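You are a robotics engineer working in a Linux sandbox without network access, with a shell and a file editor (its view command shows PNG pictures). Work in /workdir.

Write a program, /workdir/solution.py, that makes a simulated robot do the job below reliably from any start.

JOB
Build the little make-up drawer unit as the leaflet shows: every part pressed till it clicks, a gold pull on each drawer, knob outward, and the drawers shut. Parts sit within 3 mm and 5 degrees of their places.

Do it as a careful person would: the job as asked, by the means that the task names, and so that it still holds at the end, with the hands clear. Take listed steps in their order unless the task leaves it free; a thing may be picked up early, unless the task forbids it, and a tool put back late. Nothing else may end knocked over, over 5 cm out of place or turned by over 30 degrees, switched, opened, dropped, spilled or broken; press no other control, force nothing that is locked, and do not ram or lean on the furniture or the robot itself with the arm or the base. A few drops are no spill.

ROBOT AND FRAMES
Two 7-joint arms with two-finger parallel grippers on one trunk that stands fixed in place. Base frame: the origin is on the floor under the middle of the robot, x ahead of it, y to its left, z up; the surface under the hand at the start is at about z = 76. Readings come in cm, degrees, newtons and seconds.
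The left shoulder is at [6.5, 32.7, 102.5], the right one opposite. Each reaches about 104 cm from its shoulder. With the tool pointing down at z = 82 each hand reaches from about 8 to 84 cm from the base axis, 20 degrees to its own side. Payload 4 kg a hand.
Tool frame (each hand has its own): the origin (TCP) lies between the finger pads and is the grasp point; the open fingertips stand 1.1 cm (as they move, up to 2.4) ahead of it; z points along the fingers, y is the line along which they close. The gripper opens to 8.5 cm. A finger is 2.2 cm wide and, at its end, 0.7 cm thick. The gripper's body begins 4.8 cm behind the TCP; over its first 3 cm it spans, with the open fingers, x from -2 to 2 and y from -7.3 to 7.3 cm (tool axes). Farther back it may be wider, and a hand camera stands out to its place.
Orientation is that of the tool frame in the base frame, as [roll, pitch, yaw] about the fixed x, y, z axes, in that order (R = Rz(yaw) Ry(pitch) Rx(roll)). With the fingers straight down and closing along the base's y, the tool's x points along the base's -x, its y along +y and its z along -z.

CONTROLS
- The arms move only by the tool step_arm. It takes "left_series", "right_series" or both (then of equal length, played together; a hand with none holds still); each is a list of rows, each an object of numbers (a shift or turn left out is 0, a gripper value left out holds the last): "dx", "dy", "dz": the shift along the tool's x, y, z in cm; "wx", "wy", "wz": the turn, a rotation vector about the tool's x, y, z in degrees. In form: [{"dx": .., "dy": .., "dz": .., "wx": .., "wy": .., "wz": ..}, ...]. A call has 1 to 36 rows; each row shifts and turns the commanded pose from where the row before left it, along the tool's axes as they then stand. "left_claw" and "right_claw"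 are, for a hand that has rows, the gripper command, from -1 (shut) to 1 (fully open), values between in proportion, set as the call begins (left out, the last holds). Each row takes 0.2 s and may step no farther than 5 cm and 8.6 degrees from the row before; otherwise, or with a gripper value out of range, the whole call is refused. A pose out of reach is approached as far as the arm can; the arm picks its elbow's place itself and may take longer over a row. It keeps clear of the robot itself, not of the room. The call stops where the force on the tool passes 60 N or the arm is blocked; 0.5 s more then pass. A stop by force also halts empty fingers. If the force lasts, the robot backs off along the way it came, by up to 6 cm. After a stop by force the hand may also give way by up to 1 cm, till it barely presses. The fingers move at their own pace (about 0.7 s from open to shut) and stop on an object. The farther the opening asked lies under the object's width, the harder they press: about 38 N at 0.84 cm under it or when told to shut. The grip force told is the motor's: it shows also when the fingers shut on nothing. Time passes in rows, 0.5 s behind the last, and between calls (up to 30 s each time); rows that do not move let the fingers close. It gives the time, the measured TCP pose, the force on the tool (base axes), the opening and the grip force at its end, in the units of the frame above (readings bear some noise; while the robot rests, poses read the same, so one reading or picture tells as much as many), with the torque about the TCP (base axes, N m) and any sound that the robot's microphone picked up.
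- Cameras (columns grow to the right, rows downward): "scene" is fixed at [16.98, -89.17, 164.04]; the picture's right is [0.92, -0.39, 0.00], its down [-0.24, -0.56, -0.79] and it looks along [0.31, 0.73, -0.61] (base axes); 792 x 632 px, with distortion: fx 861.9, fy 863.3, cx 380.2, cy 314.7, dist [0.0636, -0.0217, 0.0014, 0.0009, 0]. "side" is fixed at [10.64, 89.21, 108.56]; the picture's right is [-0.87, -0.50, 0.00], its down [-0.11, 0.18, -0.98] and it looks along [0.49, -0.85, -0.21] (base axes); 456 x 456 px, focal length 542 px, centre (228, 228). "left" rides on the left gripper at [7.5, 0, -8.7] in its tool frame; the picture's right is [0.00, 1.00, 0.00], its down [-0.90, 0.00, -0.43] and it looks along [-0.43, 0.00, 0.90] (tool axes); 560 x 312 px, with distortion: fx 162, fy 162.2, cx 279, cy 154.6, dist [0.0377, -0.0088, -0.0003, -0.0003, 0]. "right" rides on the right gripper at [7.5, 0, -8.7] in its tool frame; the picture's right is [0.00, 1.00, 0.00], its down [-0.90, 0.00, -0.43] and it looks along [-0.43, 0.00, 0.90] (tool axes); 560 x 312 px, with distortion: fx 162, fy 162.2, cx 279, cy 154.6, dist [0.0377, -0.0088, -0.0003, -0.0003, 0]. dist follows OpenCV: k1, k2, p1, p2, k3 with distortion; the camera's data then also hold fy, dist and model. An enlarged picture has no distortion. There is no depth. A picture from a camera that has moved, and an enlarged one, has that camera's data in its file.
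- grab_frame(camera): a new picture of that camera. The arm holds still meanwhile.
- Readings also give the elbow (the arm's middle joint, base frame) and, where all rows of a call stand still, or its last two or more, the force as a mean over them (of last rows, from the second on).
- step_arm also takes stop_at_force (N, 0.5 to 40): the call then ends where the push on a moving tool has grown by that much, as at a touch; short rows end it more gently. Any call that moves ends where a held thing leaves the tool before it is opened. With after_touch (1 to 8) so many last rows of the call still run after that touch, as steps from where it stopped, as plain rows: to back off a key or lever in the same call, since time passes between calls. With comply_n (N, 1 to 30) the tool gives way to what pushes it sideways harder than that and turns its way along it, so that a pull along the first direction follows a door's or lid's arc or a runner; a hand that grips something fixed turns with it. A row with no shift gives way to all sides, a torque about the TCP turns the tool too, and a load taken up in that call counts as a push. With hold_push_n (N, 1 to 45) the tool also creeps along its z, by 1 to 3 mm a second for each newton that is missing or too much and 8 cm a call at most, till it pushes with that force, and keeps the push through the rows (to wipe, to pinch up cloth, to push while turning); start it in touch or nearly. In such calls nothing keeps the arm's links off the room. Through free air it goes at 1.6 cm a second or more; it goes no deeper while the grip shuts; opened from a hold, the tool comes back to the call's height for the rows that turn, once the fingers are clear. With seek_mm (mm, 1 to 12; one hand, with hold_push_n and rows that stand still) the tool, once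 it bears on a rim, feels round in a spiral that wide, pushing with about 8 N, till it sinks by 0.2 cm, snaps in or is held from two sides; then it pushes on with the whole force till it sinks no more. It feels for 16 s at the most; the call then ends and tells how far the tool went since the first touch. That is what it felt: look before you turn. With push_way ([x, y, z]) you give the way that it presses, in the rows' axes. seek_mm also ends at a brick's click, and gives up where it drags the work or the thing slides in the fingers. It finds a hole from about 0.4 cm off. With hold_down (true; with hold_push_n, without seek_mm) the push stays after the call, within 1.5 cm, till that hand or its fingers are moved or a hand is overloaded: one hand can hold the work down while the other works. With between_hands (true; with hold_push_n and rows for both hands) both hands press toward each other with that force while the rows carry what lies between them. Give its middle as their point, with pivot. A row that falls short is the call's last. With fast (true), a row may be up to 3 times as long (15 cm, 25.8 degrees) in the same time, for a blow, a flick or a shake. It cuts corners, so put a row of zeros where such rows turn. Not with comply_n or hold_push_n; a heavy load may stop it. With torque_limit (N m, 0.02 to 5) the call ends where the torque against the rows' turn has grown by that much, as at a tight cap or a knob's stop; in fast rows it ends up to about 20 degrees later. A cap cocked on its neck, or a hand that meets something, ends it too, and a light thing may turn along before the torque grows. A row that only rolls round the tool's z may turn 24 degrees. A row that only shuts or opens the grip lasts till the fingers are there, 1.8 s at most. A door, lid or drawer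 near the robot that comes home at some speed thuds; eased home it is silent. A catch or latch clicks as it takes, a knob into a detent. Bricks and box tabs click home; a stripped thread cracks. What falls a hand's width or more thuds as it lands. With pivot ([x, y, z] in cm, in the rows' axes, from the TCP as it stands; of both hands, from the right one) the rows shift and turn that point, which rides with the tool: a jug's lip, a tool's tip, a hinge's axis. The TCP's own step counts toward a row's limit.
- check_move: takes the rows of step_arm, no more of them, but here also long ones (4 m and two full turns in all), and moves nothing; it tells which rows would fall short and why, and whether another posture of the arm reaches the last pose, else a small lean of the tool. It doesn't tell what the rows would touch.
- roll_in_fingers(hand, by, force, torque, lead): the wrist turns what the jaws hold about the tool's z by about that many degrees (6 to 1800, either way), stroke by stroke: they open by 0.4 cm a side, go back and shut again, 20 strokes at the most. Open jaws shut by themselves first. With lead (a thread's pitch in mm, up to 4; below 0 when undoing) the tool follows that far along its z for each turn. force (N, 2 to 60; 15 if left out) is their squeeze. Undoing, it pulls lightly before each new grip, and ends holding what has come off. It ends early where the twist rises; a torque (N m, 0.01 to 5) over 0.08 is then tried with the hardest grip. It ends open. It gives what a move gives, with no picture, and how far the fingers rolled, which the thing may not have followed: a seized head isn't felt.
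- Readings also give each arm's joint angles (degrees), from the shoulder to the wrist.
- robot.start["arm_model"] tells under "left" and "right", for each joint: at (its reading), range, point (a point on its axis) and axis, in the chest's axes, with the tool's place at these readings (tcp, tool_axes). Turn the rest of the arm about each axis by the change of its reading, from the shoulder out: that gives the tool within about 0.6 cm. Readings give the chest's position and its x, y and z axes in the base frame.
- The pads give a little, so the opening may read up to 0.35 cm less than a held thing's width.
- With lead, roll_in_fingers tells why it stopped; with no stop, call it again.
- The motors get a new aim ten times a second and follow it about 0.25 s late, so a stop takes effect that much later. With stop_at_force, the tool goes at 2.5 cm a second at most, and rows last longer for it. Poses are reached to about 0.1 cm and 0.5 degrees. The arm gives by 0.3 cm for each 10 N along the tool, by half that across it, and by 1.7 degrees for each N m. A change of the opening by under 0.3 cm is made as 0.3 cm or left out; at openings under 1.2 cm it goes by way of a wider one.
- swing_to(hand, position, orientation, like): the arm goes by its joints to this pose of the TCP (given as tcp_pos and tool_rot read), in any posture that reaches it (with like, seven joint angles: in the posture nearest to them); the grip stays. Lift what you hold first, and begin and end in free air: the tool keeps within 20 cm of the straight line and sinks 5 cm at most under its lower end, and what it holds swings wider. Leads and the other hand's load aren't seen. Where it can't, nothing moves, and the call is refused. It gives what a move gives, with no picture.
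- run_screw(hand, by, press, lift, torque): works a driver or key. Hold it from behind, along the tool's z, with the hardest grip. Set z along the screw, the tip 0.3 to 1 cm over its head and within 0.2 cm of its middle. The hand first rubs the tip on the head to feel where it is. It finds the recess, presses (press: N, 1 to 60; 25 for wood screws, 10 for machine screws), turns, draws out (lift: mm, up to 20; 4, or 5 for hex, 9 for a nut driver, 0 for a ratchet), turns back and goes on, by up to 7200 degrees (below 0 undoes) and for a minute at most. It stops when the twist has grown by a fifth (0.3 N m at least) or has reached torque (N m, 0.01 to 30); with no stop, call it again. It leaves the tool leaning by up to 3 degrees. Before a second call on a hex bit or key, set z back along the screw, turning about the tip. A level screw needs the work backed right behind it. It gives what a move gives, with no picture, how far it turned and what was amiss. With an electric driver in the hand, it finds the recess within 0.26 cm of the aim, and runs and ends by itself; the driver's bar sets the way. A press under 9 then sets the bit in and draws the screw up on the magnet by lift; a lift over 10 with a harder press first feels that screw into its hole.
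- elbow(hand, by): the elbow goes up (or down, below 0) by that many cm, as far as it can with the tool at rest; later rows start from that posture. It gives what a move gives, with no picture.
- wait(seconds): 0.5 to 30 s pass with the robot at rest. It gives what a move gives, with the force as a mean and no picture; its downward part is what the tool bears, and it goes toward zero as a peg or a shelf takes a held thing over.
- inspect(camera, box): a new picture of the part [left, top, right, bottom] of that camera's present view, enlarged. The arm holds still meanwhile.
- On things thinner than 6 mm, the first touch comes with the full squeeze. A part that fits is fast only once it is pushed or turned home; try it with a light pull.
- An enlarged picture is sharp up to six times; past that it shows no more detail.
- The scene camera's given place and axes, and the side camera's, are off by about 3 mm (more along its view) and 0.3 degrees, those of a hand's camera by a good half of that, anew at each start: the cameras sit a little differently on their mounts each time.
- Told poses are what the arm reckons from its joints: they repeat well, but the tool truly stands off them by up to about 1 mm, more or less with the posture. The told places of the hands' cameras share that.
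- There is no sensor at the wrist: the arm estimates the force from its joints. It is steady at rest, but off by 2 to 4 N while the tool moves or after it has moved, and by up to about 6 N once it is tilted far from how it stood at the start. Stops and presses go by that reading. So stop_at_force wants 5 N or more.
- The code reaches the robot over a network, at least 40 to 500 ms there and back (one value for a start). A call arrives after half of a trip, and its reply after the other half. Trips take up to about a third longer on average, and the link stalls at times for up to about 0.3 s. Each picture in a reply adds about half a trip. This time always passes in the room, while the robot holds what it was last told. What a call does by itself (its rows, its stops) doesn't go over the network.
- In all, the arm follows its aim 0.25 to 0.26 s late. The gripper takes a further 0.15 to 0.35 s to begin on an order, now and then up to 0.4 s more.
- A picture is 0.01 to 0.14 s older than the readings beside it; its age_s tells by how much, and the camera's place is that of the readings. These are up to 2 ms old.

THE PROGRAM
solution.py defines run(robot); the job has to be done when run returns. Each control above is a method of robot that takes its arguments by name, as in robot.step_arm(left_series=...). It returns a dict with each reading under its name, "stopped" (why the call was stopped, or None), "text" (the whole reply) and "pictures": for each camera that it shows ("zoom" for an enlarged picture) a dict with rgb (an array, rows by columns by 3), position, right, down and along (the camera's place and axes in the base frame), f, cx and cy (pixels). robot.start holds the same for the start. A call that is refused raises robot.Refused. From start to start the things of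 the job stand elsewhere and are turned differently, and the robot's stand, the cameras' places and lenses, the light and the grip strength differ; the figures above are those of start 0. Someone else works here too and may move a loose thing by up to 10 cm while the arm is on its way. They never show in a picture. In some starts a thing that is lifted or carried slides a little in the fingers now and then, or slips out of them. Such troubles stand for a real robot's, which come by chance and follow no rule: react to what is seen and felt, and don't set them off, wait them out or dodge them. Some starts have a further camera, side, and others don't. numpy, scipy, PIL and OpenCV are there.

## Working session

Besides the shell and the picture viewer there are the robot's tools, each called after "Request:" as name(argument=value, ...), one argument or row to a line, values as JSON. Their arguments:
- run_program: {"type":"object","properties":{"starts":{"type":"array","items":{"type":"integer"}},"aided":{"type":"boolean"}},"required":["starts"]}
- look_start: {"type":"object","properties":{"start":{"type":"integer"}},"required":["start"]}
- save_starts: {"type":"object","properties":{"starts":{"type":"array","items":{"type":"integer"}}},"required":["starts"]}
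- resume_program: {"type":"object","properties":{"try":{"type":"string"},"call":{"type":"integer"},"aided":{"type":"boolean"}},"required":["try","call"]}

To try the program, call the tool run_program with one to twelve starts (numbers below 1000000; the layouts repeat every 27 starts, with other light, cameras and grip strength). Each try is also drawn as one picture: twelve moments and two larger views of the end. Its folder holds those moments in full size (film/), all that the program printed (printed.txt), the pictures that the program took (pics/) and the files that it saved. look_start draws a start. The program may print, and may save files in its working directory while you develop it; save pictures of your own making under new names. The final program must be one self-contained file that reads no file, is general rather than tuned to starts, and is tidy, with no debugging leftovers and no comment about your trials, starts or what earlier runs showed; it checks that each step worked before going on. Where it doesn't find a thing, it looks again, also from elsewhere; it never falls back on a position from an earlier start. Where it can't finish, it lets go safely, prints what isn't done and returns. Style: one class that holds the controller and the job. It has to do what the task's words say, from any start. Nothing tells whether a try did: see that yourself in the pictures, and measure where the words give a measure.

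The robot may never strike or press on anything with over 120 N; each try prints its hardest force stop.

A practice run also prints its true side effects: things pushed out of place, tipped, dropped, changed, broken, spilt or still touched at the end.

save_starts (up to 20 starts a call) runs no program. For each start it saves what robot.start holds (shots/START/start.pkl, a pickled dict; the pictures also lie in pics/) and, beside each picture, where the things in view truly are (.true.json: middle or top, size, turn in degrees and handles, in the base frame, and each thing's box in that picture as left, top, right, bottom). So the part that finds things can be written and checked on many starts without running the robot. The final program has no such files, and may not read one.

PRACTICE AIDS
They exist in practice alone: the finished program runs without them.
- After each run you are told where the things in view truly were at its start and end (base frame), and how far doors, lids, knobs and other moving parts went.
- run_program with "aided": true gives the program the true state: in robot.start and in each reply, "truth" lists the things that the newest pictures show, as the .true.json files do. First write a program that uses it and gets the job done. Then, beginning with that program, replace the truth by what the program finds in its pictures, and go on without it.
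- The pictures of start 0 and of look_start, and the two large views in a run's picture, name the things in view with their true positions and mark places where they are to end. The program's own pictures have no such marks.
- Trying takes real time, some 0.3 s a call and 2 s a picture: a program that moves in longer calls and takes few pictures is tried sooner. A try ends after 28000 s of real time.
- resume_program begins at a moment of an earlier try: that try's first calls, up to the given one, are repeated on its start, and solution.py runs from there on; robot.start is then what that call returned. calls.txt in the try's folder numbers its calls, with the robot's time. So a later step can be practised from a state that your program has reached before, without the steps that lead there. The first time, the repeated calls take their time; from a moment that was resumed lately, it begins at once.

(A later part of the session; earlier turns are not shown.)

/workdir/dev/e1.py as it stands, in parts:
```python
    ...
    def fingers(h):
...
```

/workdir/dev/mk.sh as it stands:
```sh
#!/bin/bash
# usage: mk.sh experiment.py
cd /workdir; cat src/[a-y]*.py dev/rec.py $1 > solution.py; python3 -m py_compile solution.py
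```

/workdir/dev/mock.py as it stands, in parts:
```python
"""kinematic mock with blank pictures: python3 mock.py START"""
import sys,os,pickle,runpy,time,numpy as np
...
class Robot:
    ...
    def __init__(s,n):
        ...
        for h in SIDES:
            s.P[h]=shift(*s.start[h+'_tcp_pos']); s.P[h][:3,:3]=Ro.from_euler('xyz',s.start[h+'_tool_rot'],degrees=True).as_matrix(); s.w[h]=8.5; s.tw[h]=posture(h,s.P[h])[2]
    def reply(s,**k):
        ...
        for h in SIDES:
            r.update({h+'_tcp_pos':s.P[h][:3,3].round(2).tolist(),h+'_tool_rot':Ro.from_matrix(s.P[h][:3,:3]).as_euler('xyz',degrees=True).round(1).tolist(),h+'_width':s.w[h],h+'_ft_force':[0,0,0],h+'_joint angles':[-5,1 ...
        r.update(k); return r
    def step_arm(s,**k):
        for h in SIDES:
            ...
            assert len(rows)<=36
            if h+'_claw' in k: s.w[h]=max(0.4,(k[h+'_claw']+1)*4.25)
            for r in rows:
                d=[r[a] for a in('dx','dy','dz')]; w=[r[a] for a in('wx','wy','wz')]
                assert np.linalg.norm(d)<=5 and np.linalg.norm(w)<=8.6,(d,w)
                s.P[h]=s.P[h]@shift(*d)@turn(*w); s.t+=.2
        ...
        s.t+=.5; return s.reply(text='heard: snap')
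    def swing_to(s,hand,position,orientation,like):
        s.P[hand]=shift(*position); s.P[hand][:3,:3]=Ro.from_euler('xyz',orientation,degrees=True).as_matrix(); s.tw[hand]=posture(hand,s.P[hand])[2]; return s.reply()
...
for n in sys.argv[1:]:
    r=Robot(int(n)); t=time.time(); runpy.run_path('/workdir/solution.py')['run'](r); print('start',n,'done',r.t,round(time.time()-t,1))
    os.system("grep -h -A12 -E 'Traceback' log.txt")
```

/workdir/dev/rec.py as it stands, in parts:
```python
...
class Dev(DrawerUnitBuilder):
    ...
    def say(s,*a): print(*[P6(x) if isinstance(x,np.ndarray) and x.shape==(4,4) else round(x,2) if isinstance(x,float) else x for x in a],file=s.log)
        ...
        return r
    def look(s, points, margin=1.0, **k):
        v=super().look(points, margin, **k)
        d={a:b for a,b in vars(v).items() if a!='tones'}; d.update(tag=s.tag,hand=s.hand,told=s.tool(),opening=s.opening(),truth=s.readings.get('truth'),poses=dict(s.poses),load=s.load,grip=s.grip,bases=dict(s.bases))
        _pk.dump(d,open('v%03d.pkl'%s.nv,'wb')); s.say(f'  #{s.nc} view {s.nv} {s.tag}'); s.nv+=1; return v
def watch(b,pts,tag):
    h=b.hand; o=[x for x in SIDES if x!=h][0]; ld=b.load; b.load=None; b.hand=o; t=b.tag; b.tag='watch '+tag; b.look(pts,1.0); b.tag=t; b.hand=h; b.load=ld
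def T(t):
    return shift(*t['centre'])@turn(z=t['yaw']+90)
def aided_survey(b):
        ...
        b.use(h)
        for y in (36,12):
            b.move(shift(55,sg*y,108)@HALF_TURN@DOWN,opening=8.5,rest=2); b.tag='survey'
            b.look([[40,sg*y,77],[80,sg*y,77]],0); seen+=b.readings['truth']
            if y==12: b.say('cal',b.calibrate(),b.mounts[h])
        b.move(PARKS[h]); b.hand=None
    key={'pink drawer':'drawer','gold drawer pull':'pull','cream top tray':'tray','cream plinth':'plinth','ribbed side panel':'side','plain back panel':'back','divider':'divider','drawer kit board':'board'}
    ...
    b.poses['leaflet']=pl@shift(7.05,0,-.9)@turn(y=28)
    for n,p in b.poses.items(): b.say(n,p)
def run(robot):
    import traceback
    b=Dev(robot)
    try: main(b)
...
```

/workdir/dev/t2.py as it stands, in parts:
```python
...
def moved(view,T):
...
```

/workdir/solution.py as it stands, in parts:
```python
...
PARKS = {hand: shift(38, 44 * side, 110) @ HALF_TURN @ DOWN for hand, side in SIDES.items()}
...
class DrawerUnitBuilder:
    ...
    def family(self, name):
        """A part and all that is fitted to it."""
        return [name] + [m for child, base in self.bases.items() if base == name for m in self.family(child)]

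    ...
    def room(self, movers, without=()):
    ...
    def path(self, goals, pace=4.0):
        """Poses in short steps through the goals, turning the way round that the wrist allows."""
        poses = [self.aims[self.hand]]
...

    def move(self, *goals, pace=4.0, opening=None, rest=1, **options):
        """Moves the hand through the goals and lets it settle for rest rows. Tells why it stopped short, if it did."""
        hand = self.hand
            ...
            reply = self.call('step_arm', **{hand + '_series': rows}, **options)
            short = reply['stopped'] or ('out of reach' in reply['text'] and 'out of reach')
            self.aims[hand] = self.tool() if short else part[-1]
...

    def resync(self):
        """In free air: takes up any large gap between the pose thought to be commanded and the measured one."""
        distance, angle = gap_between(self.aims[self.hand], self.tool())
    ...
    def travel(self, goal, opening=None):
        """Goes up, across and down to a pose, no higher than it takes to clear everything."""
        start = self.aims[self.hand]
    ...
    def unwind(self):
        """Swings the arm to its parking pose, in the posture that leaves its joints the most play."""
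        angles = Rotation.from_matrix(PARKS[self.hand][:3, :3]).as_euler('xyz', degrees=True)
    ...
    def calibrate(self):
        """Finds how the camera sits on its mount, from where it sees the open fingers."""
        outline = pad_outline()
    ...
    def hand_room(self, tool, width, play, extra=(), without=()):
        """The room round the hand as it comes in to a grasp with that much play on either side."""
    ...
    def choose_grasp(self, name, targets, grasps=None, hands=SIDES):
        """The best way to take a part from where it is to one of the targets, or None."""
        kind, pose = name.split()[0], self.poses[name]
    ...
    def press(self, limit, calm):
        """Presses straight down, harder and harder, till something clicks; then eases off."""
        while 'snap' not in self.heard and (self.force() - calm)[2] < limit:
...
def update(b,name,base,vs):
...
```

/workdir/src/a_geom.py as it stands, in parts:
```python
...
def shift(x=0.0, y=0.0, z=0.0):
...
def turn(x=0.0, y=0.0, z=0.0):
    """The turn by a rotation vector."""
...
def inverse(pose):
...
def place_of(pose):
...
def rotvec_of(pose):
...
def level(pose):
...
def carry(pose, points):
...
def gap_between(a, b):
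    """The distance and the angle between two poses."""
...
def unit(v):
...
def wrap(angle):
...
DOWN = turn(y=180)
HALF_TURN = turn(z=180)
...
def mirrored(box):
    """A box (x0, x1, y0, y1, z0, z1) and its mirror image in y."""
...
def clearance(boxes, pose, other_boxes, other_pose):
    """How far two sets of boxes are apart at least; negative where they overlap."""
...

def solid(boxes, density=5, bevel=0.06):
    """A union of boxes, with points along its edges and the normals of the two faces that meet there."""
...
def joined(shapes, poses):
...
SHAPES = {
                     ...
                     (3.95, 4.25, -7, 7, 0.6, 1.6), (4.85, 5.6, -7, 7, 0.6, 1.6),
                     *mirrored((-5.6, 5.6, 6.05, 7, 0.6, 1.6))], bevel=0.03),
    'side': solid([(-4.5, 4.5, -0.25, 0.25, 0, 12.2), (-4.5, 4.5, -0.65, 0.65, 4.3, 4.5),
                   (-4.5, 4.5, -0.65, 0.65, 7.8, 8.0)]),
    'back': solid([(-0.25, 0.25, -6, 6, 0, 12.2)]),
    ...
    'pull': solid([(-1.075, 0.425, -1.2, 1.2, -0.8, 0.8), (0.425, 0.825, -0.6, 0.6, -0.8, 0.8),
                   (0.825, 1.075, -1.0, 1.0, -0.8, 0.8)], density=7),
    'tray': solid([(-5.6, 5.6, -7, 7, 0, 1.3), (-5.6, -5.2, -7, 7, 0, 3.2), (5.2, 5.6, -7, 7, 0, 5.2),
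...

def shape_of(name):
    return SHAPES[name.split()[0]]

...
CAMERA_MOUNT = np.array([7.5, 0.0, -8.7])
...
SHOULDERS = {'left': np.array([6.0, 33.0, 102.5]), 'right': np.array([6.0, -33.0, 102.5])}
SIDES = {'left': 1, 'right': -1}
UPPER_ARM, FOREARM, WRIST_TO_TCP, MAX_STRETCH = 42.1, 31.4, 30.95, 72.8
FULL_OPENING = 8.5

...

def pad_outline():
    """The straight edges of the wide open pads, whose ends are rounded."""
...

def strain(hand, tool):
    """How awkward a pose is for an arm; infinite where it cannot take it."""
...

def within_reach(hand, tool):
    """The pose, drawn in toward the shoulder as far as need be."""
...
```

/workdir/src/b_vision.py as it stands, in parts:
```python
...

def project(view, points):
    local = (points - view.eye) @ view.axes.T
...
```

View /workdir/view/a.png

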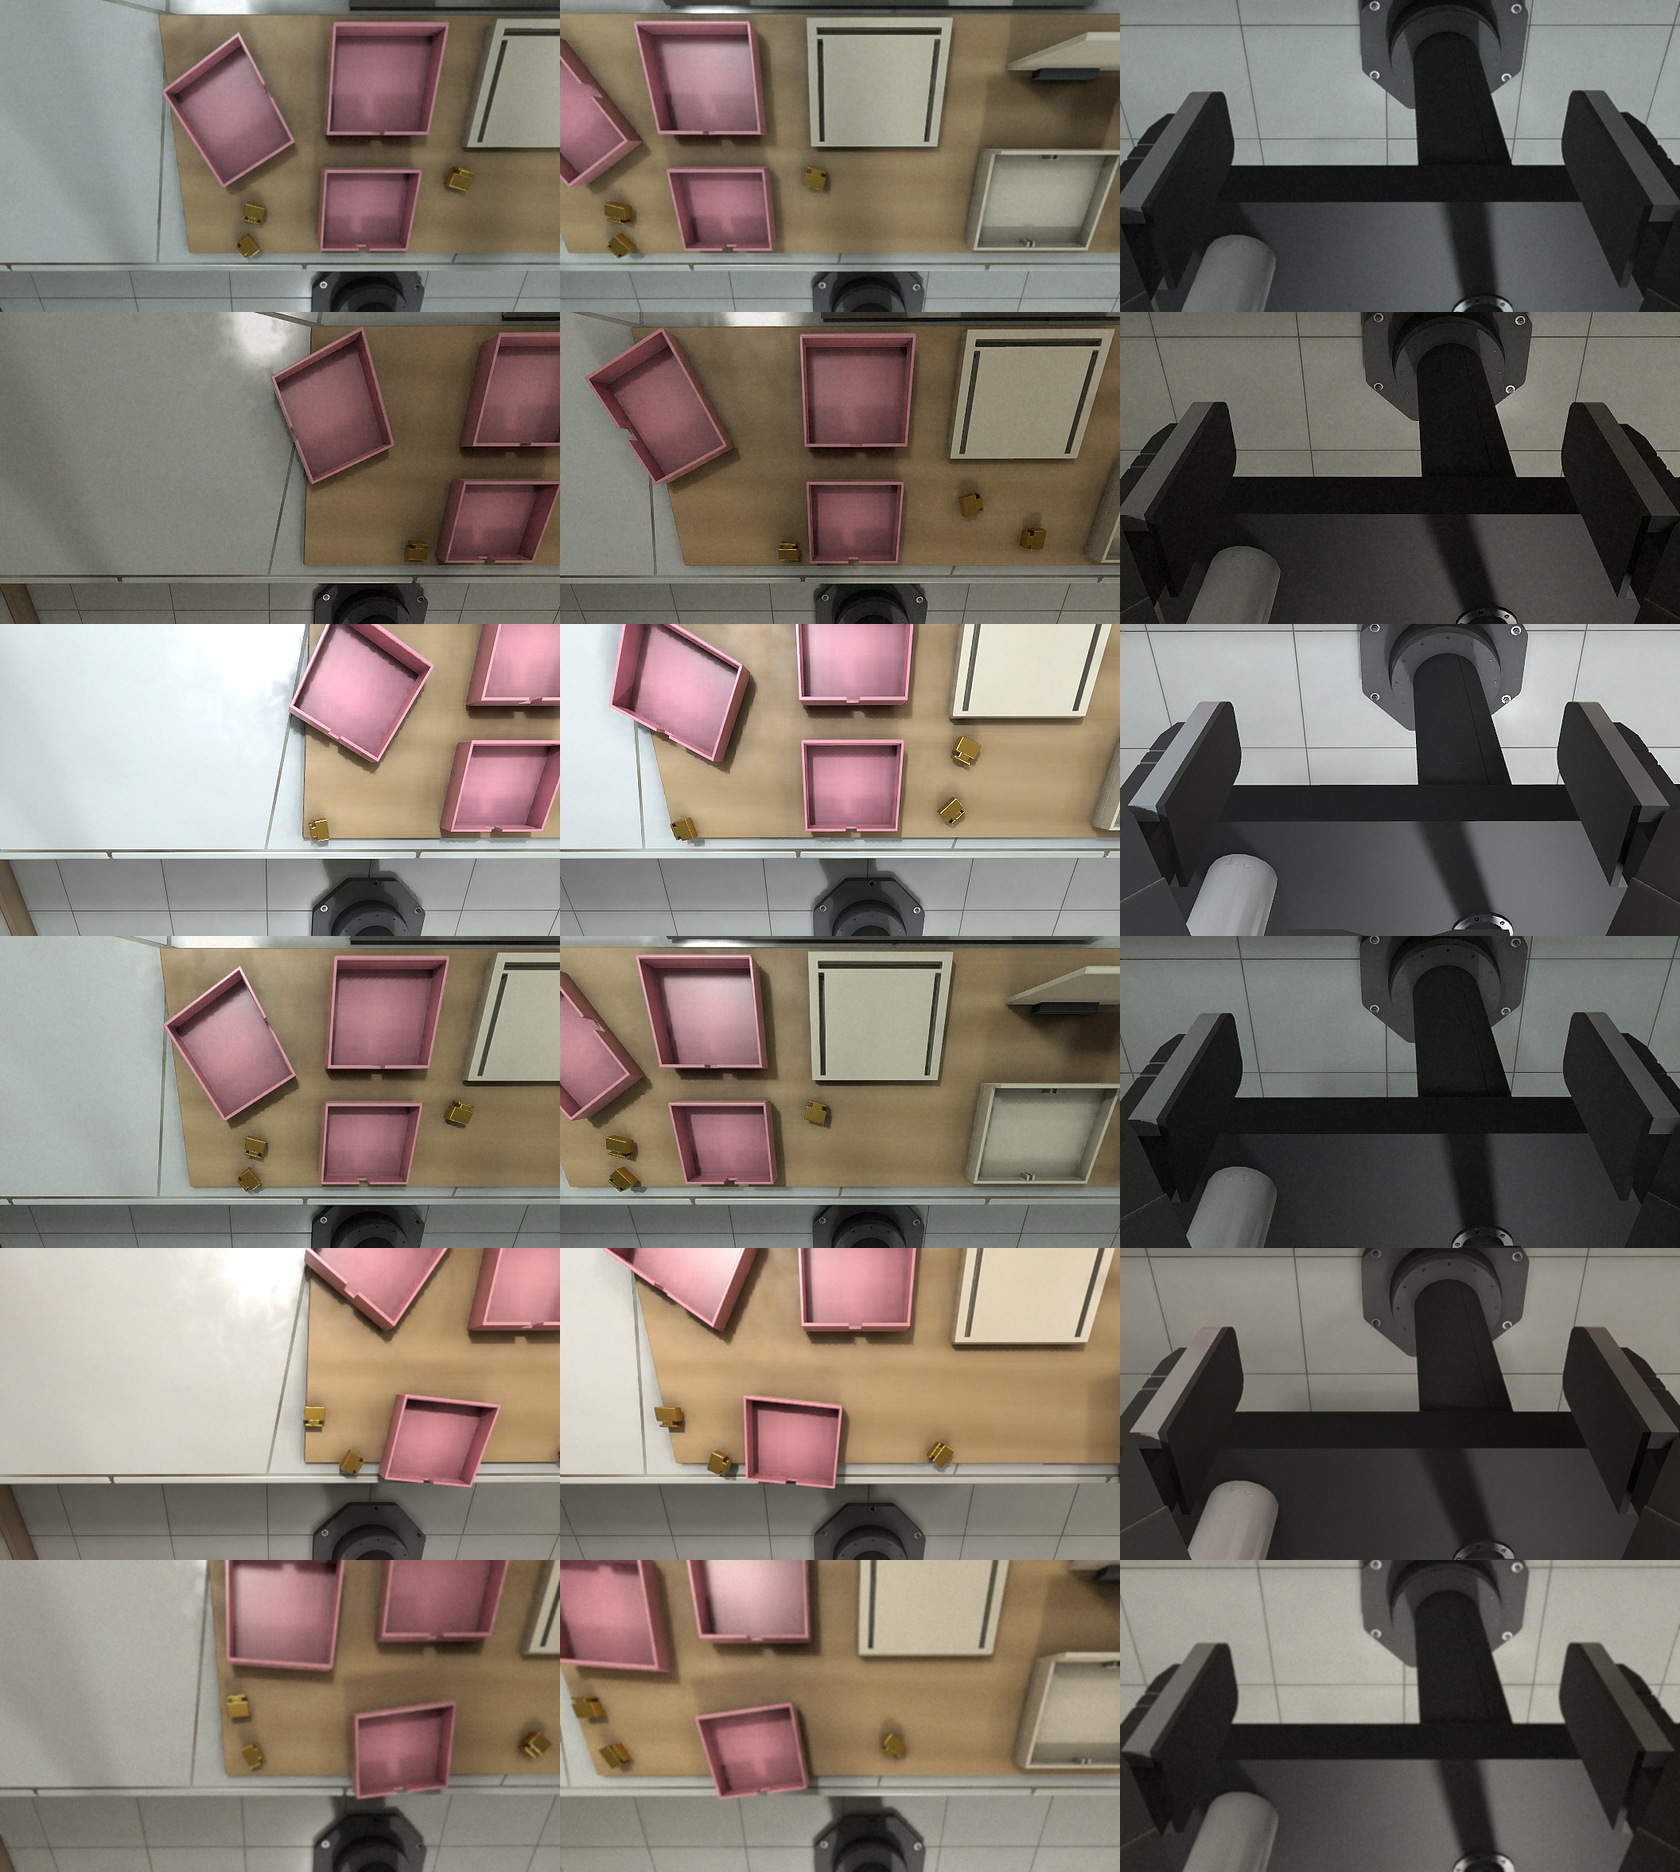

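```bash
cd /workdir && cp -r src dev/src_old1 && python3 - <<'E'
import re
s=open('src/a_geom.py').read()
s=s.replace("def solid(boxes, density=5, bevel=0.06):","def solid(boxes, density=5, bevel=0.02):")
s=s.replace("*mirrored((-5.6, 5.6, 6.05, 7, 0.6, 1.6))], bevel=0.03),","*mirrored((-5.6, 5.6, 6.05, 7, 0.6, 1.6))], bevel=0),")
s=s.replace("""(-4.5, 4.5, -0.65, 0.65, 4.3, 4.5),
                   (-4.5, 4.5, -0.65, 0.65, 7.8, 8.0)]),""","""(-4.5, 4.5, -0.64, 0.64, 4.27, 4.45),
                   (-4.5, 4.5, -0.64, 0.64, 7.77, 7.97)]),""")
s=s.replace("(0.825, 1.075, -1.0, 1.0, -0.8, 0.8)], density=7),","(0.825, 1.075, -1.0, 1.0, -0.8, 0.8)], density=7, bevel=0.05),")
s=s.replace("SIDES = {'left': 1, 'right': -1}\n","SIDES = {'left': 1, 'right': -1}\nOTHER_HAND = {'left': 'right', 'right': 'left'}\n")
s+='''
TRAY_POKES = [Record(pose=shift(0, 0, 2.3) @ turn(z=heading) @ turn(y=-lean) @ HALF_TURN @ DOWN @ shift(z=-fingertip(0)),
                     width=0.0, cost=(lean / 30) ** 2) for heading in (-40, 0, 40) for lean in (0, 10, 20, 30)]
'''
open('src/a_geom.py','w').write(s)
s=open('src/b_vision.py').read()
s=s.replace('''def project(view, points):''','''def moved(view, change):
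    return Record(**{**vars(view), 'eye': carry(change, view.eye), 'axes': view.axes @ change[:3, :3].T})


def project(view, points):''')
open('src/b_vision.py','w').write(s)
E
cat > src/d_ctrl.py <<'E'

# ---------------------------------------------------------------- the job

SIDE_SEATS = [shift(-0.6, 5.75, 0.6), shift(-0.6, -5.75, 0.6)]
BACK_SEAT = shift(4.55, 0, 0.6)
DRAWER_SEATS = [shift(-0.4, 0, z) for z in (1.6, 5.1, 8.6)]
PULL_SEAT = shift(-5.175, 0, 2.2)
TRAY_SEAT = shift(0, 0, 11.9)
DIVIDER_SEAT = shift(0, 0, 1.3)

# How deep a part goes into its seat, the corner that goes in first, and the way that it is then drawn along.
JOINTS = {'side': Record(depth=1.0, corner=np.array([-4.5, 0, 0]), way=np.array([-1, 0, 0])),
          'back': Record(depth=1.0, corner=np.array([0, 6.0, 0]), way=np.array([0, 1, 0])),
          'tray': Record(depth=0.9, corner=np.array([-5.1, 0, 0]), way=np.array([1, 0, 0])),
          'divider': Record(depth=1.9, corner=np.array([5.15, 0, 0]), way=np.array([1, 0, 0])),
          'pull': Record(depth=1.6)}
SYMMETRIES = {'side': [HALF_TURN], 'back': [HALF_TURN], 'divider': [HALF_TURN], 'pull': [turn(x=180)]}

# In front of the plinth: where a drawer stands while it gets its pull, and the space that it needs to go in.
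APRON = shift(-12.5)
APRON_SPACE = np.reshape([-21.5, -5.7, -6.5, 6.5, -1, 12], (1, 3, 2))
BACK_SPACE = np.reshape([4.6, 6.2, -21, 6.5, 2, 18], (1, 3, 2))
FIXTURES = ('table', 'board', 'leaflet')

STIFFNESS = 14.0
READY_JOINTS = [-5, 15, -25, 95, 5, 70, -30]


class DrawerUnitBuilder:
    """Moves the two arms, keeps track of where the parts are, and builds the unit.

    One hand works at a time while the other waits beside the unit and lends its camera. A RuntimeError is a setback:
    the parts are looked for anew and the step is tried again.
    """

    def __init__(self, robot):
        self.robot = robot
        self.readings = dict(robot.start)
        self.lenses = {hand: robot.start['pictures'][hand] for hand in SIDES}
        self.aims = {hand: self.tool(hand) for hand in SIDES}
        self.parks = {hand: shift(38, 44 * side, 110) @ HALF_TURN @ DOWN for hand, side in SIDES.items()}
        self.mounts = {hand: np.zeros(3) for hand in SIDES}
        self.poses = {}
        self.bases = {}
        self.hand = self.load = self.grip = self.width = self.origin = None
        self.clicked = False

    # ------------------------------------------------------------ what is where

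    def family(self, name):
        """A part and all that is fitted to it."""
        return [name] + [m for child, base in self.bases.items() if base == name for m in self.family(child)]

    def root(self, name):
        return self.root(self.bases[name]) if name in self.bases else name

    def loose(self, *kinds):
        return [name for name in self.poses if kind_of(name) in kinds and name not in self.bases]

    def put(self, name, pose):
        change = pose @ inverse(self.poses[name])
        for member in self.family(name):
            self.poses[member] = change @ self.poses[member]

    def bodies(self, name, pose):
        """The boxes and poses of a part's family, were the part at pose."""
        change = pose @ inverse(self.poses[name])
        return [(shape_of(member).boxes, change @ self.poses[member]) for member in self.family(name)]

    def things(self, without=()):
        return [(shape_of(name).boxes, pose) for name, pose in self.poses.items() if name not in without]

    def outline(self, name):
        return np.vstack([carry(self.poses[member], shape_of(member).corners) for member in self.family(name)])

    # ------------------------------------------------------------ moving

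    def call(self, control, **arguments):
        reply = getattr(self.robot, control)(**arguments)
        self.readings.update(reply)
        self.clicked |= any(line.startswith('heard') and 'snap' in line for line in reply['text'].splitlines())
        if self.load:
            self.put(self.load, self.tool() @ self.grip)
        return reply

    def tool(self, hand=None):
        hand = hand or self.hand
        pose = shift(*self.readings[hand + '_tcp_pos'])
        pose[:3, :3] = Rotation.from_euler('xyz', self.readings[hand + '_tool_rot'], degrees=True).as_matrix()
        return pose

    def force(self):
        return np.array(self.readings[self.hand + '_ft_force'])

    def opening(self, hand=None):
        return self.readings[(hand or self.hand) + '_width']

    def path(self, goals, pace=4.0):
        """Poses in short steps through the goals, turning the way round that the wrist allows."""
        poses = [self.aims[self.hand]]
        twist = -SIDES[self.hand] * self.readings[self.hand + '_joint angles'][6]
        for goal in goals:
            start = poses[-1]
            (lean0, heading0), (lean1, heading1) = lean_and_heading(start), lean_and_heading(goal)
            swing, new_twist = wrap(heading1 - heading0), posture(self.hand, goal)[2]
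            distance, angle = gap_between(start, goal)
            if angle > 20 or distance > 20:
                swing += 360 * np.round((new_twist - twist - swing) / 360)
                twist = new_twist
            count = max(1, distance / pace, (abs(swing) + np.linalg.norm(lean1 - lean0)) / min(8.4, 4 * pace))
            for t in np.linspace(0, 1, int(np.ceil(count)) + 1)[1:]:
                poses.append(within_reach(self.hand, shift(*(place_of(start) * (1 - t) + place_of(goal) * t))
                                          @ turn(*(lean0 * (1 - t) + lean1 * t)) @ turn(z=heading0 + swing * t) @ DOWN))
        return poses

    def move(self, *goals, pace=4.0, opening=None, rest=1, **options):
        """Moves the hand through the goals and lets it settle for rest rows. Tells why it stopped short, if it did."""
        hand = self.hand
        poses = self.path(goals, pace)
        poses += poses[-1:] * rest
        if opening is not None:
            options[hand + '_claw'] = float(np.clip(2 * opening / FULL_OPENING - 1, -1, 1))
        for first in range(0, len(poses) - 1, 36):
            part = poses[first:first + 37]
            steps = [inverse(a) @ b for a, b in zip(part, part[1:])]
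            rows = [dict(zip(('dx', 'dy', 'dz', 'wx', 'wy', 'wz'), map(float, [*place_of(s), *rotvec_of(s)])))
                    for s in steps]
            reply = self.call('step_arm', **{hand + '_series': rows}, **options)
            short = reply['stopped'] or ('out of reach' in reply['text'] and 'out of reach')
            self.aims[hand] = self.tool() if short else part[-1]
            if self.load and self.opening() < 0.5 * self.width:
                raise RuntimeError(f'the {kind_of(self.load)} slipped out of the fingers')
            if short:
                return short
        return None

    def go(self, *goals, **options):
        """A move that has to arrive."""
        short = self.move(*goals, **{'rest': 2, **options})
        if short:
            raise RuntimeError(f'the {self.hand} hand was stopped on its way ({short})')

    def nudge(self, way, **options):
        return self.move(shift(*way) @ self.aims[self.hand], **{'pace': 0.4, **options})

    def resync(self):
        """In free air: takes up any large gap between the pose thought to be commanded and the measured one."""
        distance, angle = gap_between(self.aims[self.hand], self.tool())
        if distance > 0.2 or angle > 1:
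            goal, self.aims[self.hand] = self.aims[self.hand], self.tool()
            self.move(goal, pace=1.5, rest=2)

    def creep(self, poses):
        """Brings the held part to each pose in turn, making up for what the joints' friction left of the step before."""
        lead, twist = np.zeros(3), np.zeros(3)
        for pose in poses:
            goal = pose @ inverse(self.grip)
            self.move(shift(*place_of(goal) + lead) @ turn(*twist) @ shift(*-place_of(goal)) @ goal, pace=0.5)
            lead += 0.8 * (place_of(goal) - place_of(self.tool()))
            twist += 0.7 * rotvec_of(goal @ inverse(self.tool()))
            self.note('creep', inverse(self.tool() @ self.grip) @ pose)

    def follow(self, start, *poses, pace=0.2):
        """Moves the held part on from start, where creeping has left it, with the same allowance for friction."""
        hold = inverse(start) @ self.aims[self.hand]
        self.move(*(pose @ hold for pose in poses), pace=pace)
        self.note('follow', inverse(poses[-1]) @ self.poses[self.load], self.force())

    def travel(self, goal, opening=None):
        """Goes up, across and down to a pose, no higher than it takes to clear everything."""
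        start = self.aims[self.hand]
        boxes = hand_boxes(max(self.opening(), opening or 0))
        things = self.things(without=self.family(self.load) if self.load else ())

        def is_clear(tool):
            return (room([(boxes, tool)], things) > 1.5
                    and (not self.load or room(self.bodies(self.load, tool @ self.grip), things) > 2.2))

        for height in np.arange(min(start[2, 3], goal[2, 3]), 125, 1.5):
            ends = [shift(z=max(0, height - end[2, 3])) @ end for end in (start, goal)]
            rise = len(self.path(ends[:1], 2.0))
            if all(map(is_clear, self.path(ends, 2.0)[rise - 1:])):
                break
        self.go(*ends, goal, opening=opening)

    def park(self):
        self.travel(self.parks[self.hand])
        self.move(opening=0)

    def unwind(self):
        """Swings the arm to its parking pose, in the posture that leaves its joints the most play."""
        park = self.parks[self.hand]
        angles = Rotation.from_matrix(park[:3, :3]).as_euler('xyz', degrees=True)
        self.call('swing_to', hand=self.hand, position=place_of(park).tolist(), orientation=angles.tolist(),
                  like=READY_JOINTS)
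        self.aims[self.hand] = park

    def use(self, hand):
        if self.hand not in (None, hand):
            self.park()
        self.hand = hand

    # ------------------------------------------------------------ looking

    def look(self, points, margin=1.0, hand=None):
        """An enlarged picture from a hand's camera that shows the points with a margin round them."""
        hand = hand or self.hand
        tool, lens = self.tool(hand), self.lenses[hand]
        local = (carry(inverse(tool), points) - CAMERA_MOUNT) @ CAMERA_AXES.T
        depth = np.maximum(local[:, 2:], 1.0)
        flat = np.vstack([(local[:, :2] - margin) / depth, (local[:, :2] + margin) / depth]).clip(-2, 2)
        size = np.array(lens['rgb'].shape[1::-1], float)
        pixels = np.clip(lens['f'] * flat + (lens['cx'], lens['cy']), 0, size)
        half = size / 2 * np.clip(np.max(np.ptp(pixels, axis=0) / size), 1 / 6, 1)
        middle = np.clip((pixels.min(0) + pixels.max(0)) / 2, half, size - half)
        reply = self.call('inspect', camera=hand, box=[float(v) for v in (*(middle - half), *(middle + half))])
        picture = reply['pictures']['zoom']
        view = view_of(picture, tool[:3, :3] @ self.mounts[hand])
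        mount = np.eye(4)
        mount[:3, :3] = view.axes.T @ CAMERA_AXES
        view.tool = shift(*picture['position']) @ mount @ shift(*-CAMERA_MOUNT)
        other = OTHER_HAND[hand]
        view.blockers = [(hand_boxes(self.opening(hand) + 0.1)[:6] + (-0.05, 0.05), view.tool),
                         (hand_boxes(self.opening(other)) + (-0.1, 0.1), self.tool(other))]
        return view

    def look_at(self, name, margin=1.0, hand=None):
        return self.look(self.outline(name), margin, hand)

    def calibrate(self):
        """Finds how the camera sits on its mount, from where it sees the open fingers."""
        outline = pad_outline()
        view = self.look(carry(self.tool(), outline.points), 0.6)
        view.blockers = []
        pose, share = fit([view], outline, view.tool, (0.2, 0.2, 0.2, 0, 0, 0))
        self.note('cal', self.hand, self.mounts[self.hand] - place_of(inverse(view.tool) @ pose), share)
        if share > 0.85:
            self.mounts[self.hand] -= place_of(inverse(view.tool) @ pose)
        return share > 0.85

    def measure(self, name, views, spread, pivot=None):
        """Fits a part, with all that is fitted to it, to the views, starting from where it is thought to be."""
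        members, pose = self.family(name), self.poses[name]
        shape = joined([shape_of(m) for m in members], [inverse(pose) @ self.poses[m] for m in members])
        found, share = fit(views, shape, pose, spread, pivot, self.things(without=(*members, *FIXTURES)))
        frame = pose if pivot is None else pivot
        self.note('measure', name, len(views), inverse(frame) @ found @ inverse(pose) @ frame, share)
        return found, share

    def sight(self, base, doubt=1.0):
        """Measures the held part and the base that it is meant for, with the cameras of both hands."""
        name = self.load
        near, far = ([self.look_at(n, 0.6 + doubt / 2, hand) for n in (base, name)]
                     for hand in (self.hand, OTHER_HAND[self.hand]))
        pose, share = self.measure(base, near, (0.2 * doubt, 0.2 * doubt, 0.08, 0.3, 0.3, doubt))
        if share < 0.45:
            raise RuntimeError(f'the {kind_of(base)} is not where it was')
        self.put(base, pose)
        seen, share = self.measure(base, far[:1], (0.25, 0.25, 0.25, 0.25, 0.25, 0.25))
        views = near[1:] + [moved(view, pose @ inverse(seen)) for view in far[1:] if share > 0.45]
        spread = (0.2 * doubt, 0.04, 0.2 * doubt, 0.5, 1.2 * doubt, 0.4)
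        pose, share = self.measure(name, views, spread, self.tool() @ shift(z=1.4))
        if share < 0.45:
            raise RuntimeError(f'the {kind_of(name)} has shifted in the fingers')
        self.grip = inverse(self.tool()) @ pose
        self.put(name, pose)

    # ------------------------------------------------------------ grasping

    def choose_grasp(self, name, targets, grasps=None):
        """The best way to take a part from where it is to one of the targets, or None."""
        pose = self.poses[name]
        targets = [(target, symmetry) for target in targets
                   for symmetry in (np.eye(4), *SYMMETRIES.get(kind_of(name), ()))]
        options = []
        for grasp, hand in itertools.product(grasps or GRASPS[kind_of(name)], SIDES):
            cost = grasp.cost + effort(hand, pose @ grasp.pose) + 0.5 * (hand != self.hand)
            for rank, (target, symmetry) in enumerate(targets if cost < np.inf else ()):
                total = cost + effort(hand, target @ symmetry @ grasp.pose) + 0.02 * rank
                if total < np.inf:
                    options.append(Record(cost=total, hand=hand, grasp=grasp, target=target, symmetry=symmetry))
        idle = {hand: [(hand_boxes(0) + (-4, 4), self.parks[OTHER_HAND[hand]])] for hand in SIDES}
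        everything, others = self.things(), self.things(without=self.family(name))
        best, rooms = None, {}
        for option in sorted(options, key=lambda o: o.cost):
            if best and option.cost > best.cost:
                break
            grasp, key, end = option.grasp, (id(option.grasp), option.hand), option.target @ option.symmetry
            if key not in rooms:
                rooms[key] = [hand_room(pose @ grasp.pose, grasp.width, play, everything + idle[option.hand])
                              for play in (0.9, 0.55)]
            if max(rooms[key]) > 0.05:
                end_room = hand_room(end @ grasp.pose, grasp.width, 0.55,
                                     others + self.bodies(name, end) + idle[option.hand])
                option.play = 0.9 if rooms[key][0] > 0.19 else 0.55
                option.cost += 20 * (max(0, 0.2 - max(rooms[key])) + max(0, 0.2 - end_room)) + 2 * (0.9 - option.play)
                if end_room > 0.05 and (not best or option.cost < best.cost):
                    best = option
        return best

    def approach(self, name, plan):
        """Brings the hand near to its grasp and measures the part from there. Gives the pose of the grasp."""
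        grasp = plan.grasp
        self.note('PLAN', name, plan.hand, plan.cost, plan.play, grasp.pose)
        self.use(plan.hand)
        self.travel(self.poses[name] @ grasp.pose @ shift(z=-4.5), grasp.width and grasp.width + 2 * plan.play)
        root = self.root(name)
        pose, share = self.measure(root, [self.look_at(root)], (0.25, 0.25, 0.1, 0.7, 0.7, 2))
        if share < 0.5:
            raise RuntimeError(f'the {kind_of(root)} is not where it was')
        self.put(root, pose)
        return self.poses[name] @ grasp.pose

    def pick(self, name, plan):
        grasp, tool = plan.grasp, self.approach(name, plan)
        self.go(tool @ shift(z=-3), tool, pace=1.0, stop_at_force=12)
        slip = inverse(self.tool()) @ tool
        self.move(opening=0, rest=5)
        if not -0.2 < self.opening() - grasp.width < 0.3:
            raise RuntimeError(f'the fingers missed the {kind_of(name)}')
        self.grip = shift(slip[0, 3], 0, slip[2, 3]) @ turn(y=rotvec_of(slip)[1]) @ inverse(plan.symmetry @ grasp.pose)
        self.origin = self.poses[name] = self.poses[name] @ inverse(plan.symmetry)
        self.load, self.width = name, grasp.width
        self.go(shift(z=2.6) @ self.aims[self.hand], pace=1.0)

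    def let_go(self):
        self.load = None
        self.move(opening=self.width + 1.1, rest=4)
        self.move(self.aims[self.hand] @ shift(z=-4.5), pace=1.5, rest=2)
        self.resync()

    def set_down(self, target):
        name = self.load
        self.travel(shift(z=2.5) @ target @ inverse(self.grip))
        pose, share = self.measure(name, [self.look_at(name)], (0.4, 0.04, 0.4, 0.5, 3, 0.4), self.tool() @ shift(z=1.4))
        if share > 0.45:
            self.grip = inverse(self.tool()) @ pose
        goal = target @ inverse(self.grip)
        self.move(shift(z=1.5) @ goal, shift(z=0.4) @ goal, shift(z=-0.15) @ goal, pace=0.5, stop_at_force=10)
        self.let_go()
        self.put(name, target)

    # ------------------------------------------------------------ making room

    def free_places(self, name, spaces):
        """A few level places on the board for a part, the roomiest and nearest first."""
        shape, board = shape_of(name), self.poses['board']
        things = [(shape_of(n).bounds[None], p) for n, p in self.poses.items()
                  if n not in (*self.family(name), 'board', 'table')] + list(spaces)
        places = []
        for x, y, yaw in itertools.product(np.arange(-10.5, 11, 1.5), np.arange(-37.5, 38, 1.5), (0, 90)):
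            place = shift(x, y, -shape.bounds[2, 0]) @ turn(z=yaw)
            if (np.abs(carry(place, 0.85 * shape.corners)) < SHAPES['board'].bounds[:, 1] + (-0.5, -0.5, 99)).all():
                gap = room([(shape.bounds[None], board @ place)], things)
                distance = gap_between(board @ place, self.poses[name])[0]
                places += [(distance / 20 + yaw / 200 - min(gap, 3), board @ place)] * (gap > 0.7)
        return [place for _, place in sorted(places, key=lambda p: p[0])[:12]]

    def plan_for(self, name, targets, grasps=None, spaces=()):
        """A way to take a part to one of the targets. If there is none, the part or a neighbour is moved first."""
        for _ in range(3):
            plan = self.choose_grasp(name, targets, grasps)
            if plan:
                return plan
            near = [n for n in self.loose('drawer', 'pull', 'tray') if n not in self.family(name)]
            near.sort(key=lambda n: room(self.bodies(n, self.poses[n]), self.bodies(name, self.poses[name])))
            keep_clear = [*spaces, (shape_of(name).bounds[None] + (-3, 3), self.poses[name])]
            keep_clear += [(shape_of(name).bounds[None], target) for target in targets[:1]]
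            movable = [name] * (name in self.loose('drawer', 'pull', 'tray')) + near[:2]
            if not any(self.put_aside(n, keep_clear) for n in movable):
                break
        raise RuntimeError(f'the {kind_of(name)} cannot be taken')

    def put_aside(self, name, spaces):
        """Moves a part to a free place outside the spaces, if it can be taken."""
        places = self.free_places(name, spaces)
        if kind_of(name) == 'pull':
            places = [place @ turn(z=yaw) for yaw in (0, 45, -45, 90, -90, 180) for place in places[:2]]
        plan = self.choose_grasp(name, places)
        if plan:
            self.pick(name, plan)
            self.set_down(plan.target)
        return bool(plan)

    def clear(self, boxes, without=()):
        """Takes the loose parts out of a space that is given in the plinth's frame."""
        space = [(boxes, self.poses['plinth'])]
        for _ in range(8):
            inside = [n for n in self.loose('tray', 'drawer', 'pull') if n not in without
                      and room(self.bodies(n, self.poses[n]), space) < 0]
            if not inside:
                return
            if not any(self.put_aside(name, space) for name in inside):
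                name = inside[0]
                plan = self.plan_for(name, self.free_places(name, space), spaces=space)
                self.pick(name, plan)
                self.set_down(plan.target)
        raise RuntimeError('there is no room beside the plinth')

    # ------------------------------------------------------------ fitting

    def height_over(self, pose):
        """How far the hand stands above where it would be with the held part at pose."""
        return self.tool()[2, 3] - (pose @ inverse(self.grip))[2, 3]

    def hook_in(self, seat, joint):
        """Dips one corner of the held part into its slot, draws it to the slot's end and lets the rest down."""
        axis = np.cross((0, 0, 1), unit(joint.corner))
        across = np.cross((0, 0, 1), joint.way)
        full_tilt = np.degrees(0.325 / np.linalg.norm(joint.corner))

        def pose(height, along=-0.3, tilt=1.0, aside=0.0):
            return (seat @ shift(*joint.corner + along * joint.way + aside * across + (0, 0, joint.depth + height))
                    @ turn(*tilt * full_tilt * axis) @ shift(*-joint.corner))

        self.creep([pose(height) for height in (1.0, 0.7, 0.45, 0.25)])
        dipped = pose(-0.4)
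        self.follow(pose(0.25), dipped)
        for aside in (0.15, 0.3):
            if self.height_over(dipped) > 0.18:
                self.follow(dipped, pose(-0.4, aside=aside), pose(-0.4, aside=-aside), dipped, pace=0.1)
        if self.height_over(dipped) > 0.22:
            return False
        sunk = pose(-joint.depth, 0.1, 0)
        self.follow(dipped, pose(-0.4, 0.1), pose(-0.55, 0.2, 0.4), pose(-0.6, 0.15, 0), sunk, pace=0.15)
        return self.height_over(seat) < 0.5

    def feel_in(self, seat, joint):
        """Lowers the held part straight into its seat, feeling round for the way in if it meets the rim."""
        self.creep([shift(z=joint.depth + height) @ seat for height in (1.0, 0.7, 0.45, 0.25)])
        calm = self.force()
        self.nudge([0, 0, -0.85], pace=0.3)
        if self.height_over(seat) > joint.depth - 0.3:
            self.move(self.tool(), pace=0.5)
            self.move(rest=10, hold_push_n=15, seek_mm=3, push_way=(-self.tool()[2, :3]).tolist())
            self.aims[self.hand] = shift(z=-max(0, (self.force() - calm)[2]) / STIFFNESS) @ self.tool()
        return self.height_over(seat) < joint.depth - 0.3

    def press(self, limit, calm):
        """Presses straight down, harder and harder, till something clicks; then eases off."""
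        for _ in range(int(limit / 4)):
            push = self.force() - calm
            if self.clicked or push[2] > limit:
                break
            self.nudge([*0.03 * push[:2], -0.45])
        self.note('pressed', self.force() - calm, self.clicked)
        self.move(self.tool(), pace=0.5)

    def mount(self, base, seat):
        """Puts the held part, which hovers over its seat in base, into that seat and presses it till it clicks."""
        name, root = self.load, self.root(base)
        joint = JOINTS[kind_of(name)]
        self.clicked = False

        def hover(height):
            self.go(shift(z=joint.depth + height) @ self.poses[base] @ seat @ inverse(self.grip), pace=1.0)
            self.resync()

        for _ in range(5):
            self.sight(root, doubt=3)
            hover(1.3)
            self.sight(root)
            calm = self.force()
            enter = self.feel_in if kind_of(name) == 'pull' else self.hook_in
            if enter(self.poses[base] @ seat, joint):
                if kind_of(name) == 'tray':
                    self.press(6, calm)
                    break
                self.press(42, calm)
            if self.clicked:
                break
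            self.go(shift(z=joint.depth + 2) @ self.tool(), pace=1.0)
            self.resync()
        else:
            raise RuntimeError(f'the {kind_of(name)} does not go into its seat')
        change = self.poses[name] @ inverse(self.poses[base] @ seat)
        self.note('MOUNTED', name, inverse(self.poses[base] @ seat) @ self.poses[name])
        self.let_go()
        self.put(name, self.poses[base] @ seat)
        self.bases[name] = base
        pose, share = self.measure(root, [self.look_at(root)], (0.25, 0.25, 0.05, 0.2, 0.2, 1.5))
        if share > 0.45:
            self.put(root, pose)

    def fit_part(self, name, base, seat):
        self.pick(name, self.plan_for(name, [self.poses[base] @ seat]))
        over = shift(z=JOINTS[kind_of(name)].depth + 3) @ self.poses[base] @ seat @ inverse(self.grip)
        if name == 'back':
            behind = shift(*0.8 * self.poses[base][:3, 0]) @ over
            self.travel(shift(*-14.5 * self.poses[base][:3, 1]) @ behind)
            self.go(behind, pace=2.0)
        else:
            self.travel(over)
        self.mount(base, seat)

    def press_tray(self):
        tool = self.approach('tray', self.plan_for('tray', [self.poses['tray']], TRAY_POKES))
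        self.go(tool, pace=1.5)
        calm = self.force()
        self.nudge([0, 0, -1.0])
        self.press(45, calm)
        self.go(tool, tool @ shift(z=-4.5), pace=1.5)

    def slide_in(self, name, seat):
        """Takes a drawer by its knob and slides it into the unit till it is shut."""
        def pose(out):
            return self.poses['plinth'] @ seat @ shift(-out, 0, 0.13)

        self.pick(name, self.plan_for(name, [pose(0)], KNOB_GRASPS))
        self.go(pose(12.5) @ inverse(self.grip), pace=2.0)
        for _ in range(4):
            self.sight('plinth', doubt=3)
            self.go(pose(11) @ inverse(self.grip), pace=1.0)
            self.sight('plinth')
            self.creep([pose(out) for out in (10.7, 10.3, 10, 9.7)])
            self.follow(pose(9.7), pose(8.5), pace=0.3)
            self.sight('plinth', doubt=2)
            if (inverse(pose(0)) @ self.poses[name])[0, 3] > -9.0:
                break
            self.nudge(-3 * self.poses['plinth'][:3, 0], pace=1.0)
        else:
            raise RuntimeError('the drawer does not go in')
        self.go(pose(7) @ inverse(self.grip), pose(1.5) @ inverse(self.grip), pace=0.8)
        self.sight('plinth')
        self.creep([pose(out) @ shift(z=-0.08) for out in (0.9, 0.4, -0.12)])
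        self.let_go()
        self.put(name, self.poses['plinth'] @ seat)
        self.bases[name] = 'plinth'
        pose, share = self.measure('plinth', [self.look_at('plinth')], (0.25, 0.25, 0.05, 0.2, 0.2, 1.5))
        if share > 0.45:
            self.put('plinth', pose)

    def fit_drawer(self, seat):
        """Stands a drawer in front of the plinth, gives it a pull and slides it in."""
        apron = level(self.poses['plinth']) @ APRON
        name = min(self.loose('drawer'), key=lambda n: (-len(self.family(n)), gap_between(self.poses[n], apron)[0]))
        self.clear(APRON_SPACE, without=[name])
        distance, angle = gap_between(self.poses[name], apron)
        if distance > 1 or angle > 6:
            self.pick(name, self.plan_for(name, [apron], spaces=[(APRON_SPACE, self.poses['plinth'])]))
            self.set_down(apron)
        if len(self.family(name)) == 1:
            pulls = sorted(self.loose('pull'), key=lambda n: gap_between(self.poses[n], apron)[0])
            ready = (n for n in pulls if self.choose_grasp(n, [self.poses[name] @ PULL_SEAT]))
            self.fit_part(next(ready, pulls[0]), name, PULL_SEAT)
        self.slide_in(name, seat)

    def note(self, *a):
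        pass
E
python3 - <<'E'
s=open('/workdir/src/a_geom.py').read()
s=s.replace('''def shape_of(name):
    return SHAPES[name.split()[0]]''','''def kind_of(name):
    return name.split()[0]


def shape_of(name):
    return SHAPES[kind_of(name)]''')
s=s.replace('''def solid(boxes,''','''def room(movers, things):
    """The least clearance between two lists of boxes with their poses."""
    return min(clearance(*mover, *thing) for mover in movers for thing in things)


def solid(boxes,''')
s=s.replace('''def pad_outline():''','''def hand_room(tool, width, play, things):
    """The room round the hand as it comes in to a grasp with that much play on either side."""
    coming = [(hand_boxes(width + 2 * play), tool @ shift(z=-back)) for back in (0, 2, 4)]
    return room([*coming, (hand_boxes(width + 0.6), tool)], things)


def pad_outline():''')
old=s[s.index('def strain(hand, tool):'):s.index('def within_reach')]
s=s.replace(old,'''def effort(hand, tool):
    """How awkward a pose is for an arm; infinite where it cannot take it."""
    if tool[2, 2] > -0.45:
        return np.inf
    stretch, bend, twist = posture(hand, tool)
    if not (32 < stretch < MAX_STRETCH and 15 < bend < 112 and abs(twist) < 150):
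        return np.inf
    strains = [(stretch - 65) / 4, (abs(twist) - 110) / 25, (bend - 95) / 12, (35 - bend) / 12]
    return np.sum(np.maximum(strains, 0) ** 2) + 2 * (1 + tool[2, 2])


''')
open('/workdir/src/a_geom.py','w').write(s)
s=open('/workdir/dev/rec.py').read()
s=s.replace("""    def look(s, points, margin=1.0, **k):
        v=super().look(points, margin, **k)""","""    def look(s, points, margin=1.0, hand=None):
        v=super().look(points, margin, hand); hand=hand or s.hand""").replace("hand=s.hand,told=s.tool(),opening=s.opening()","hand=hand,worker=s.hand,told=s.tool(hand),opening=s.opening(hand)")
s=s.replace("s.say(f'  #{s.nc} view {s.nv} {s.tag}')","s.say(f'  #{s.nc} view {s.nv} {hand[0]} {s.tag}')")
s=s.replace("""        for y in (36,12):
            b.move(shift(55,sg*y,108)@HALF_TURN@DOWN,opening=8.5,rest=2); b.tag='survey'
            b.look([[40,sg*y,77],[80,sg*y,77]],0); seen+=b.readings['truth']
            if y==12: b.say('cal',b.calibrate(),b.mounts[h])
        b.move(PARKS[h]); b.hand=None""","""        for y in (36,12):
            b.move(shift(56,sg*y,108)@turn(y=-15)@HALF_TURN@DOWN,opening=8.5,rest=2); b.tag='survey'
            b.look([[40,sg*y,77],[85,sg*y,77]],0); seen+=b.readings['truth']
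            b.tag='cal'; b.calibrate()
        b.move(b.parks[h]); b.hand=None""")
s=s.replace("""    for n,p in b.poses.items(): b.say(n,p)""","""    for n,p in b.poses.items(): b.say(n,p)
    for h,sg in SIDES.items():
        b.parks[h]=shift(pl[0,3]-30,pl[1,3]+38*sg,104)@turn(z=70*sg)@HALF_TURN@DOWN
        b.hand=h; b.park(); b.hand=None""")
s=s[:s.index('def watch(')]+s[s.index('def T(t)'):]
open('/workdir/dev/rec.py','w').write(s)
E
cat > dev/e4.py <<'E'

def main(b):
    aided_survey(b)
    for n,seat in zip(sorted(b.loose('side'),key=lambda n:-b.poses[n][1,3]),SIDE_SEATS):
        b.tag=n; b.fit_part(n,'plinth',seat)
    b.tag='back'; b.clear(BACK_SPACE); b.fit_part('back','plinth',BACK_SEAT)
    for i,seat in enumerate(DRAWER_SEATS):
        b.tag='drawer%d'%i; b.fit_drawer(seat)
    b.tag='tray'; b.fit_part('tray','plinth',TRAY_SEAT)
    if not b.clicked: b.press_tray()
    b.tag='divider'; b.fit_part('divider','tray',DIVIDER_SEAT)
    b.park(); b.tag='end'
    for h in SIDES: b.look_at('plinth',hand=h)
    b.say('DONE')
E
python3 - <<'E'
s=open('/workdir/dev/mock.py').read()
s=s.replace("r=Robot(int(n)); t=time.time(); runpy.run_path('/workdir/solution.py')['run'](r);","r=Robot(int(n)); t=time.time(); G={}; exec(compile(open('/workdir/solution.py').read(),'solution.py','exec'),G); G['fit']=lambda v,s,p,*a,**k:(p,1.0); r.G=G; G['run'](r);")
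s=s.replace("if h+'_claw' in k: s.w[h]=max(0.4,(k[h+'_claw']+1)*4.25)","if h+'_claw' in k:\n                w=(k[h+'_claw']+1)*4.25; f=sys._getframe(); s.w[h]=w\n                while f and f.f_code.co_name!='pick': f=f.f_back\n                if f and w<.01: s.w[h]=f.f_locals['plan'].grasp.width")
s=s.replace("os.system(\"grep -h -A12 -E 'Traceback' log.txt\")","os.system(\"grep -h -A22 -E 'Traceback' log.txt | tail -8; grep PLAN log.txt | awk '{printf \\\"%s%s:%s \\\",$2,$3,$4}'; echo\")")
open('/workdir/dev/mock.py','w').write(s)
E
dev/mk.sh dev/e4.py && python3 dev/mock.py 0 21 9
```

```text
               ~~~~~~~~~~~~~~^^^^^^^^^^^^^
  File "solution.py", line 833, in put_aside
    places = self.free_places(name, spaces)
  File "solution.py", line 813, in free_places
    places += [(distance / 20 + yaw / 200 - min(gap, 3), board @ place)] * (gap > 0.7)
              ~~~~~~~~~~~~~~~~~~~~~~~~~~~~~~~~~~~~~~~~~~~~~~~~~~~~~~~~~~~^~~~~~~~~~~~~
TypeError: can't multiply sequence by non-int of type 'numpy.bool'

side1:right side2:right backleft:3.39 
               ~~~~~~~~~~~~~~^^^^^^^^^^^^^
  File "solution.py", line 833, in put_aside
    places = self.free_places(name, spaces)
  File "solution.py", line 813, in free_places
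    places += [(distance / 20 + yaw / 200 - min(gap, 3), board @ place)] * (gap > 0.7)
              ~~~~~~~~~~~~~~~~~~~~~~~~~~~~~~~~~~~~~~~~~~~~~~~~~~~~~~~~~~~^~~~~~~~~~~~~
TypeError: can't multiply sequence by non-int of type 'numpy.bool'

side1:right side2:right backright:7.47 
               ~~~~~~~~~~~~~~^^^^^^^^^^^^^
  File "solution.py", line 833, in put_aside
    places = self.free_places(name, spaces)
  File "solution.py", line 813, in free_places
    places += [(distance / 20 + yaw / 200 - min(gap, 3), board @ place)] * (gap > 0.7)
              ~~~~~~~~~~~~~~~~~~~~~~~~~~~~~~~~~~~~~~~~~~~~~~~~~~~~~~~~~~~^~~~~~~~~~~~~
TypeError: can't multiply sequence by non-int of type 'numpy.bool'

side1:right side2:right backright:7.15 
EXC
start 0 done 107.60000000000069 1.3
EXC
start 21 done 102.20000000000063 1.2
EXC
start 9 done 102.40000000000063 1.2
```

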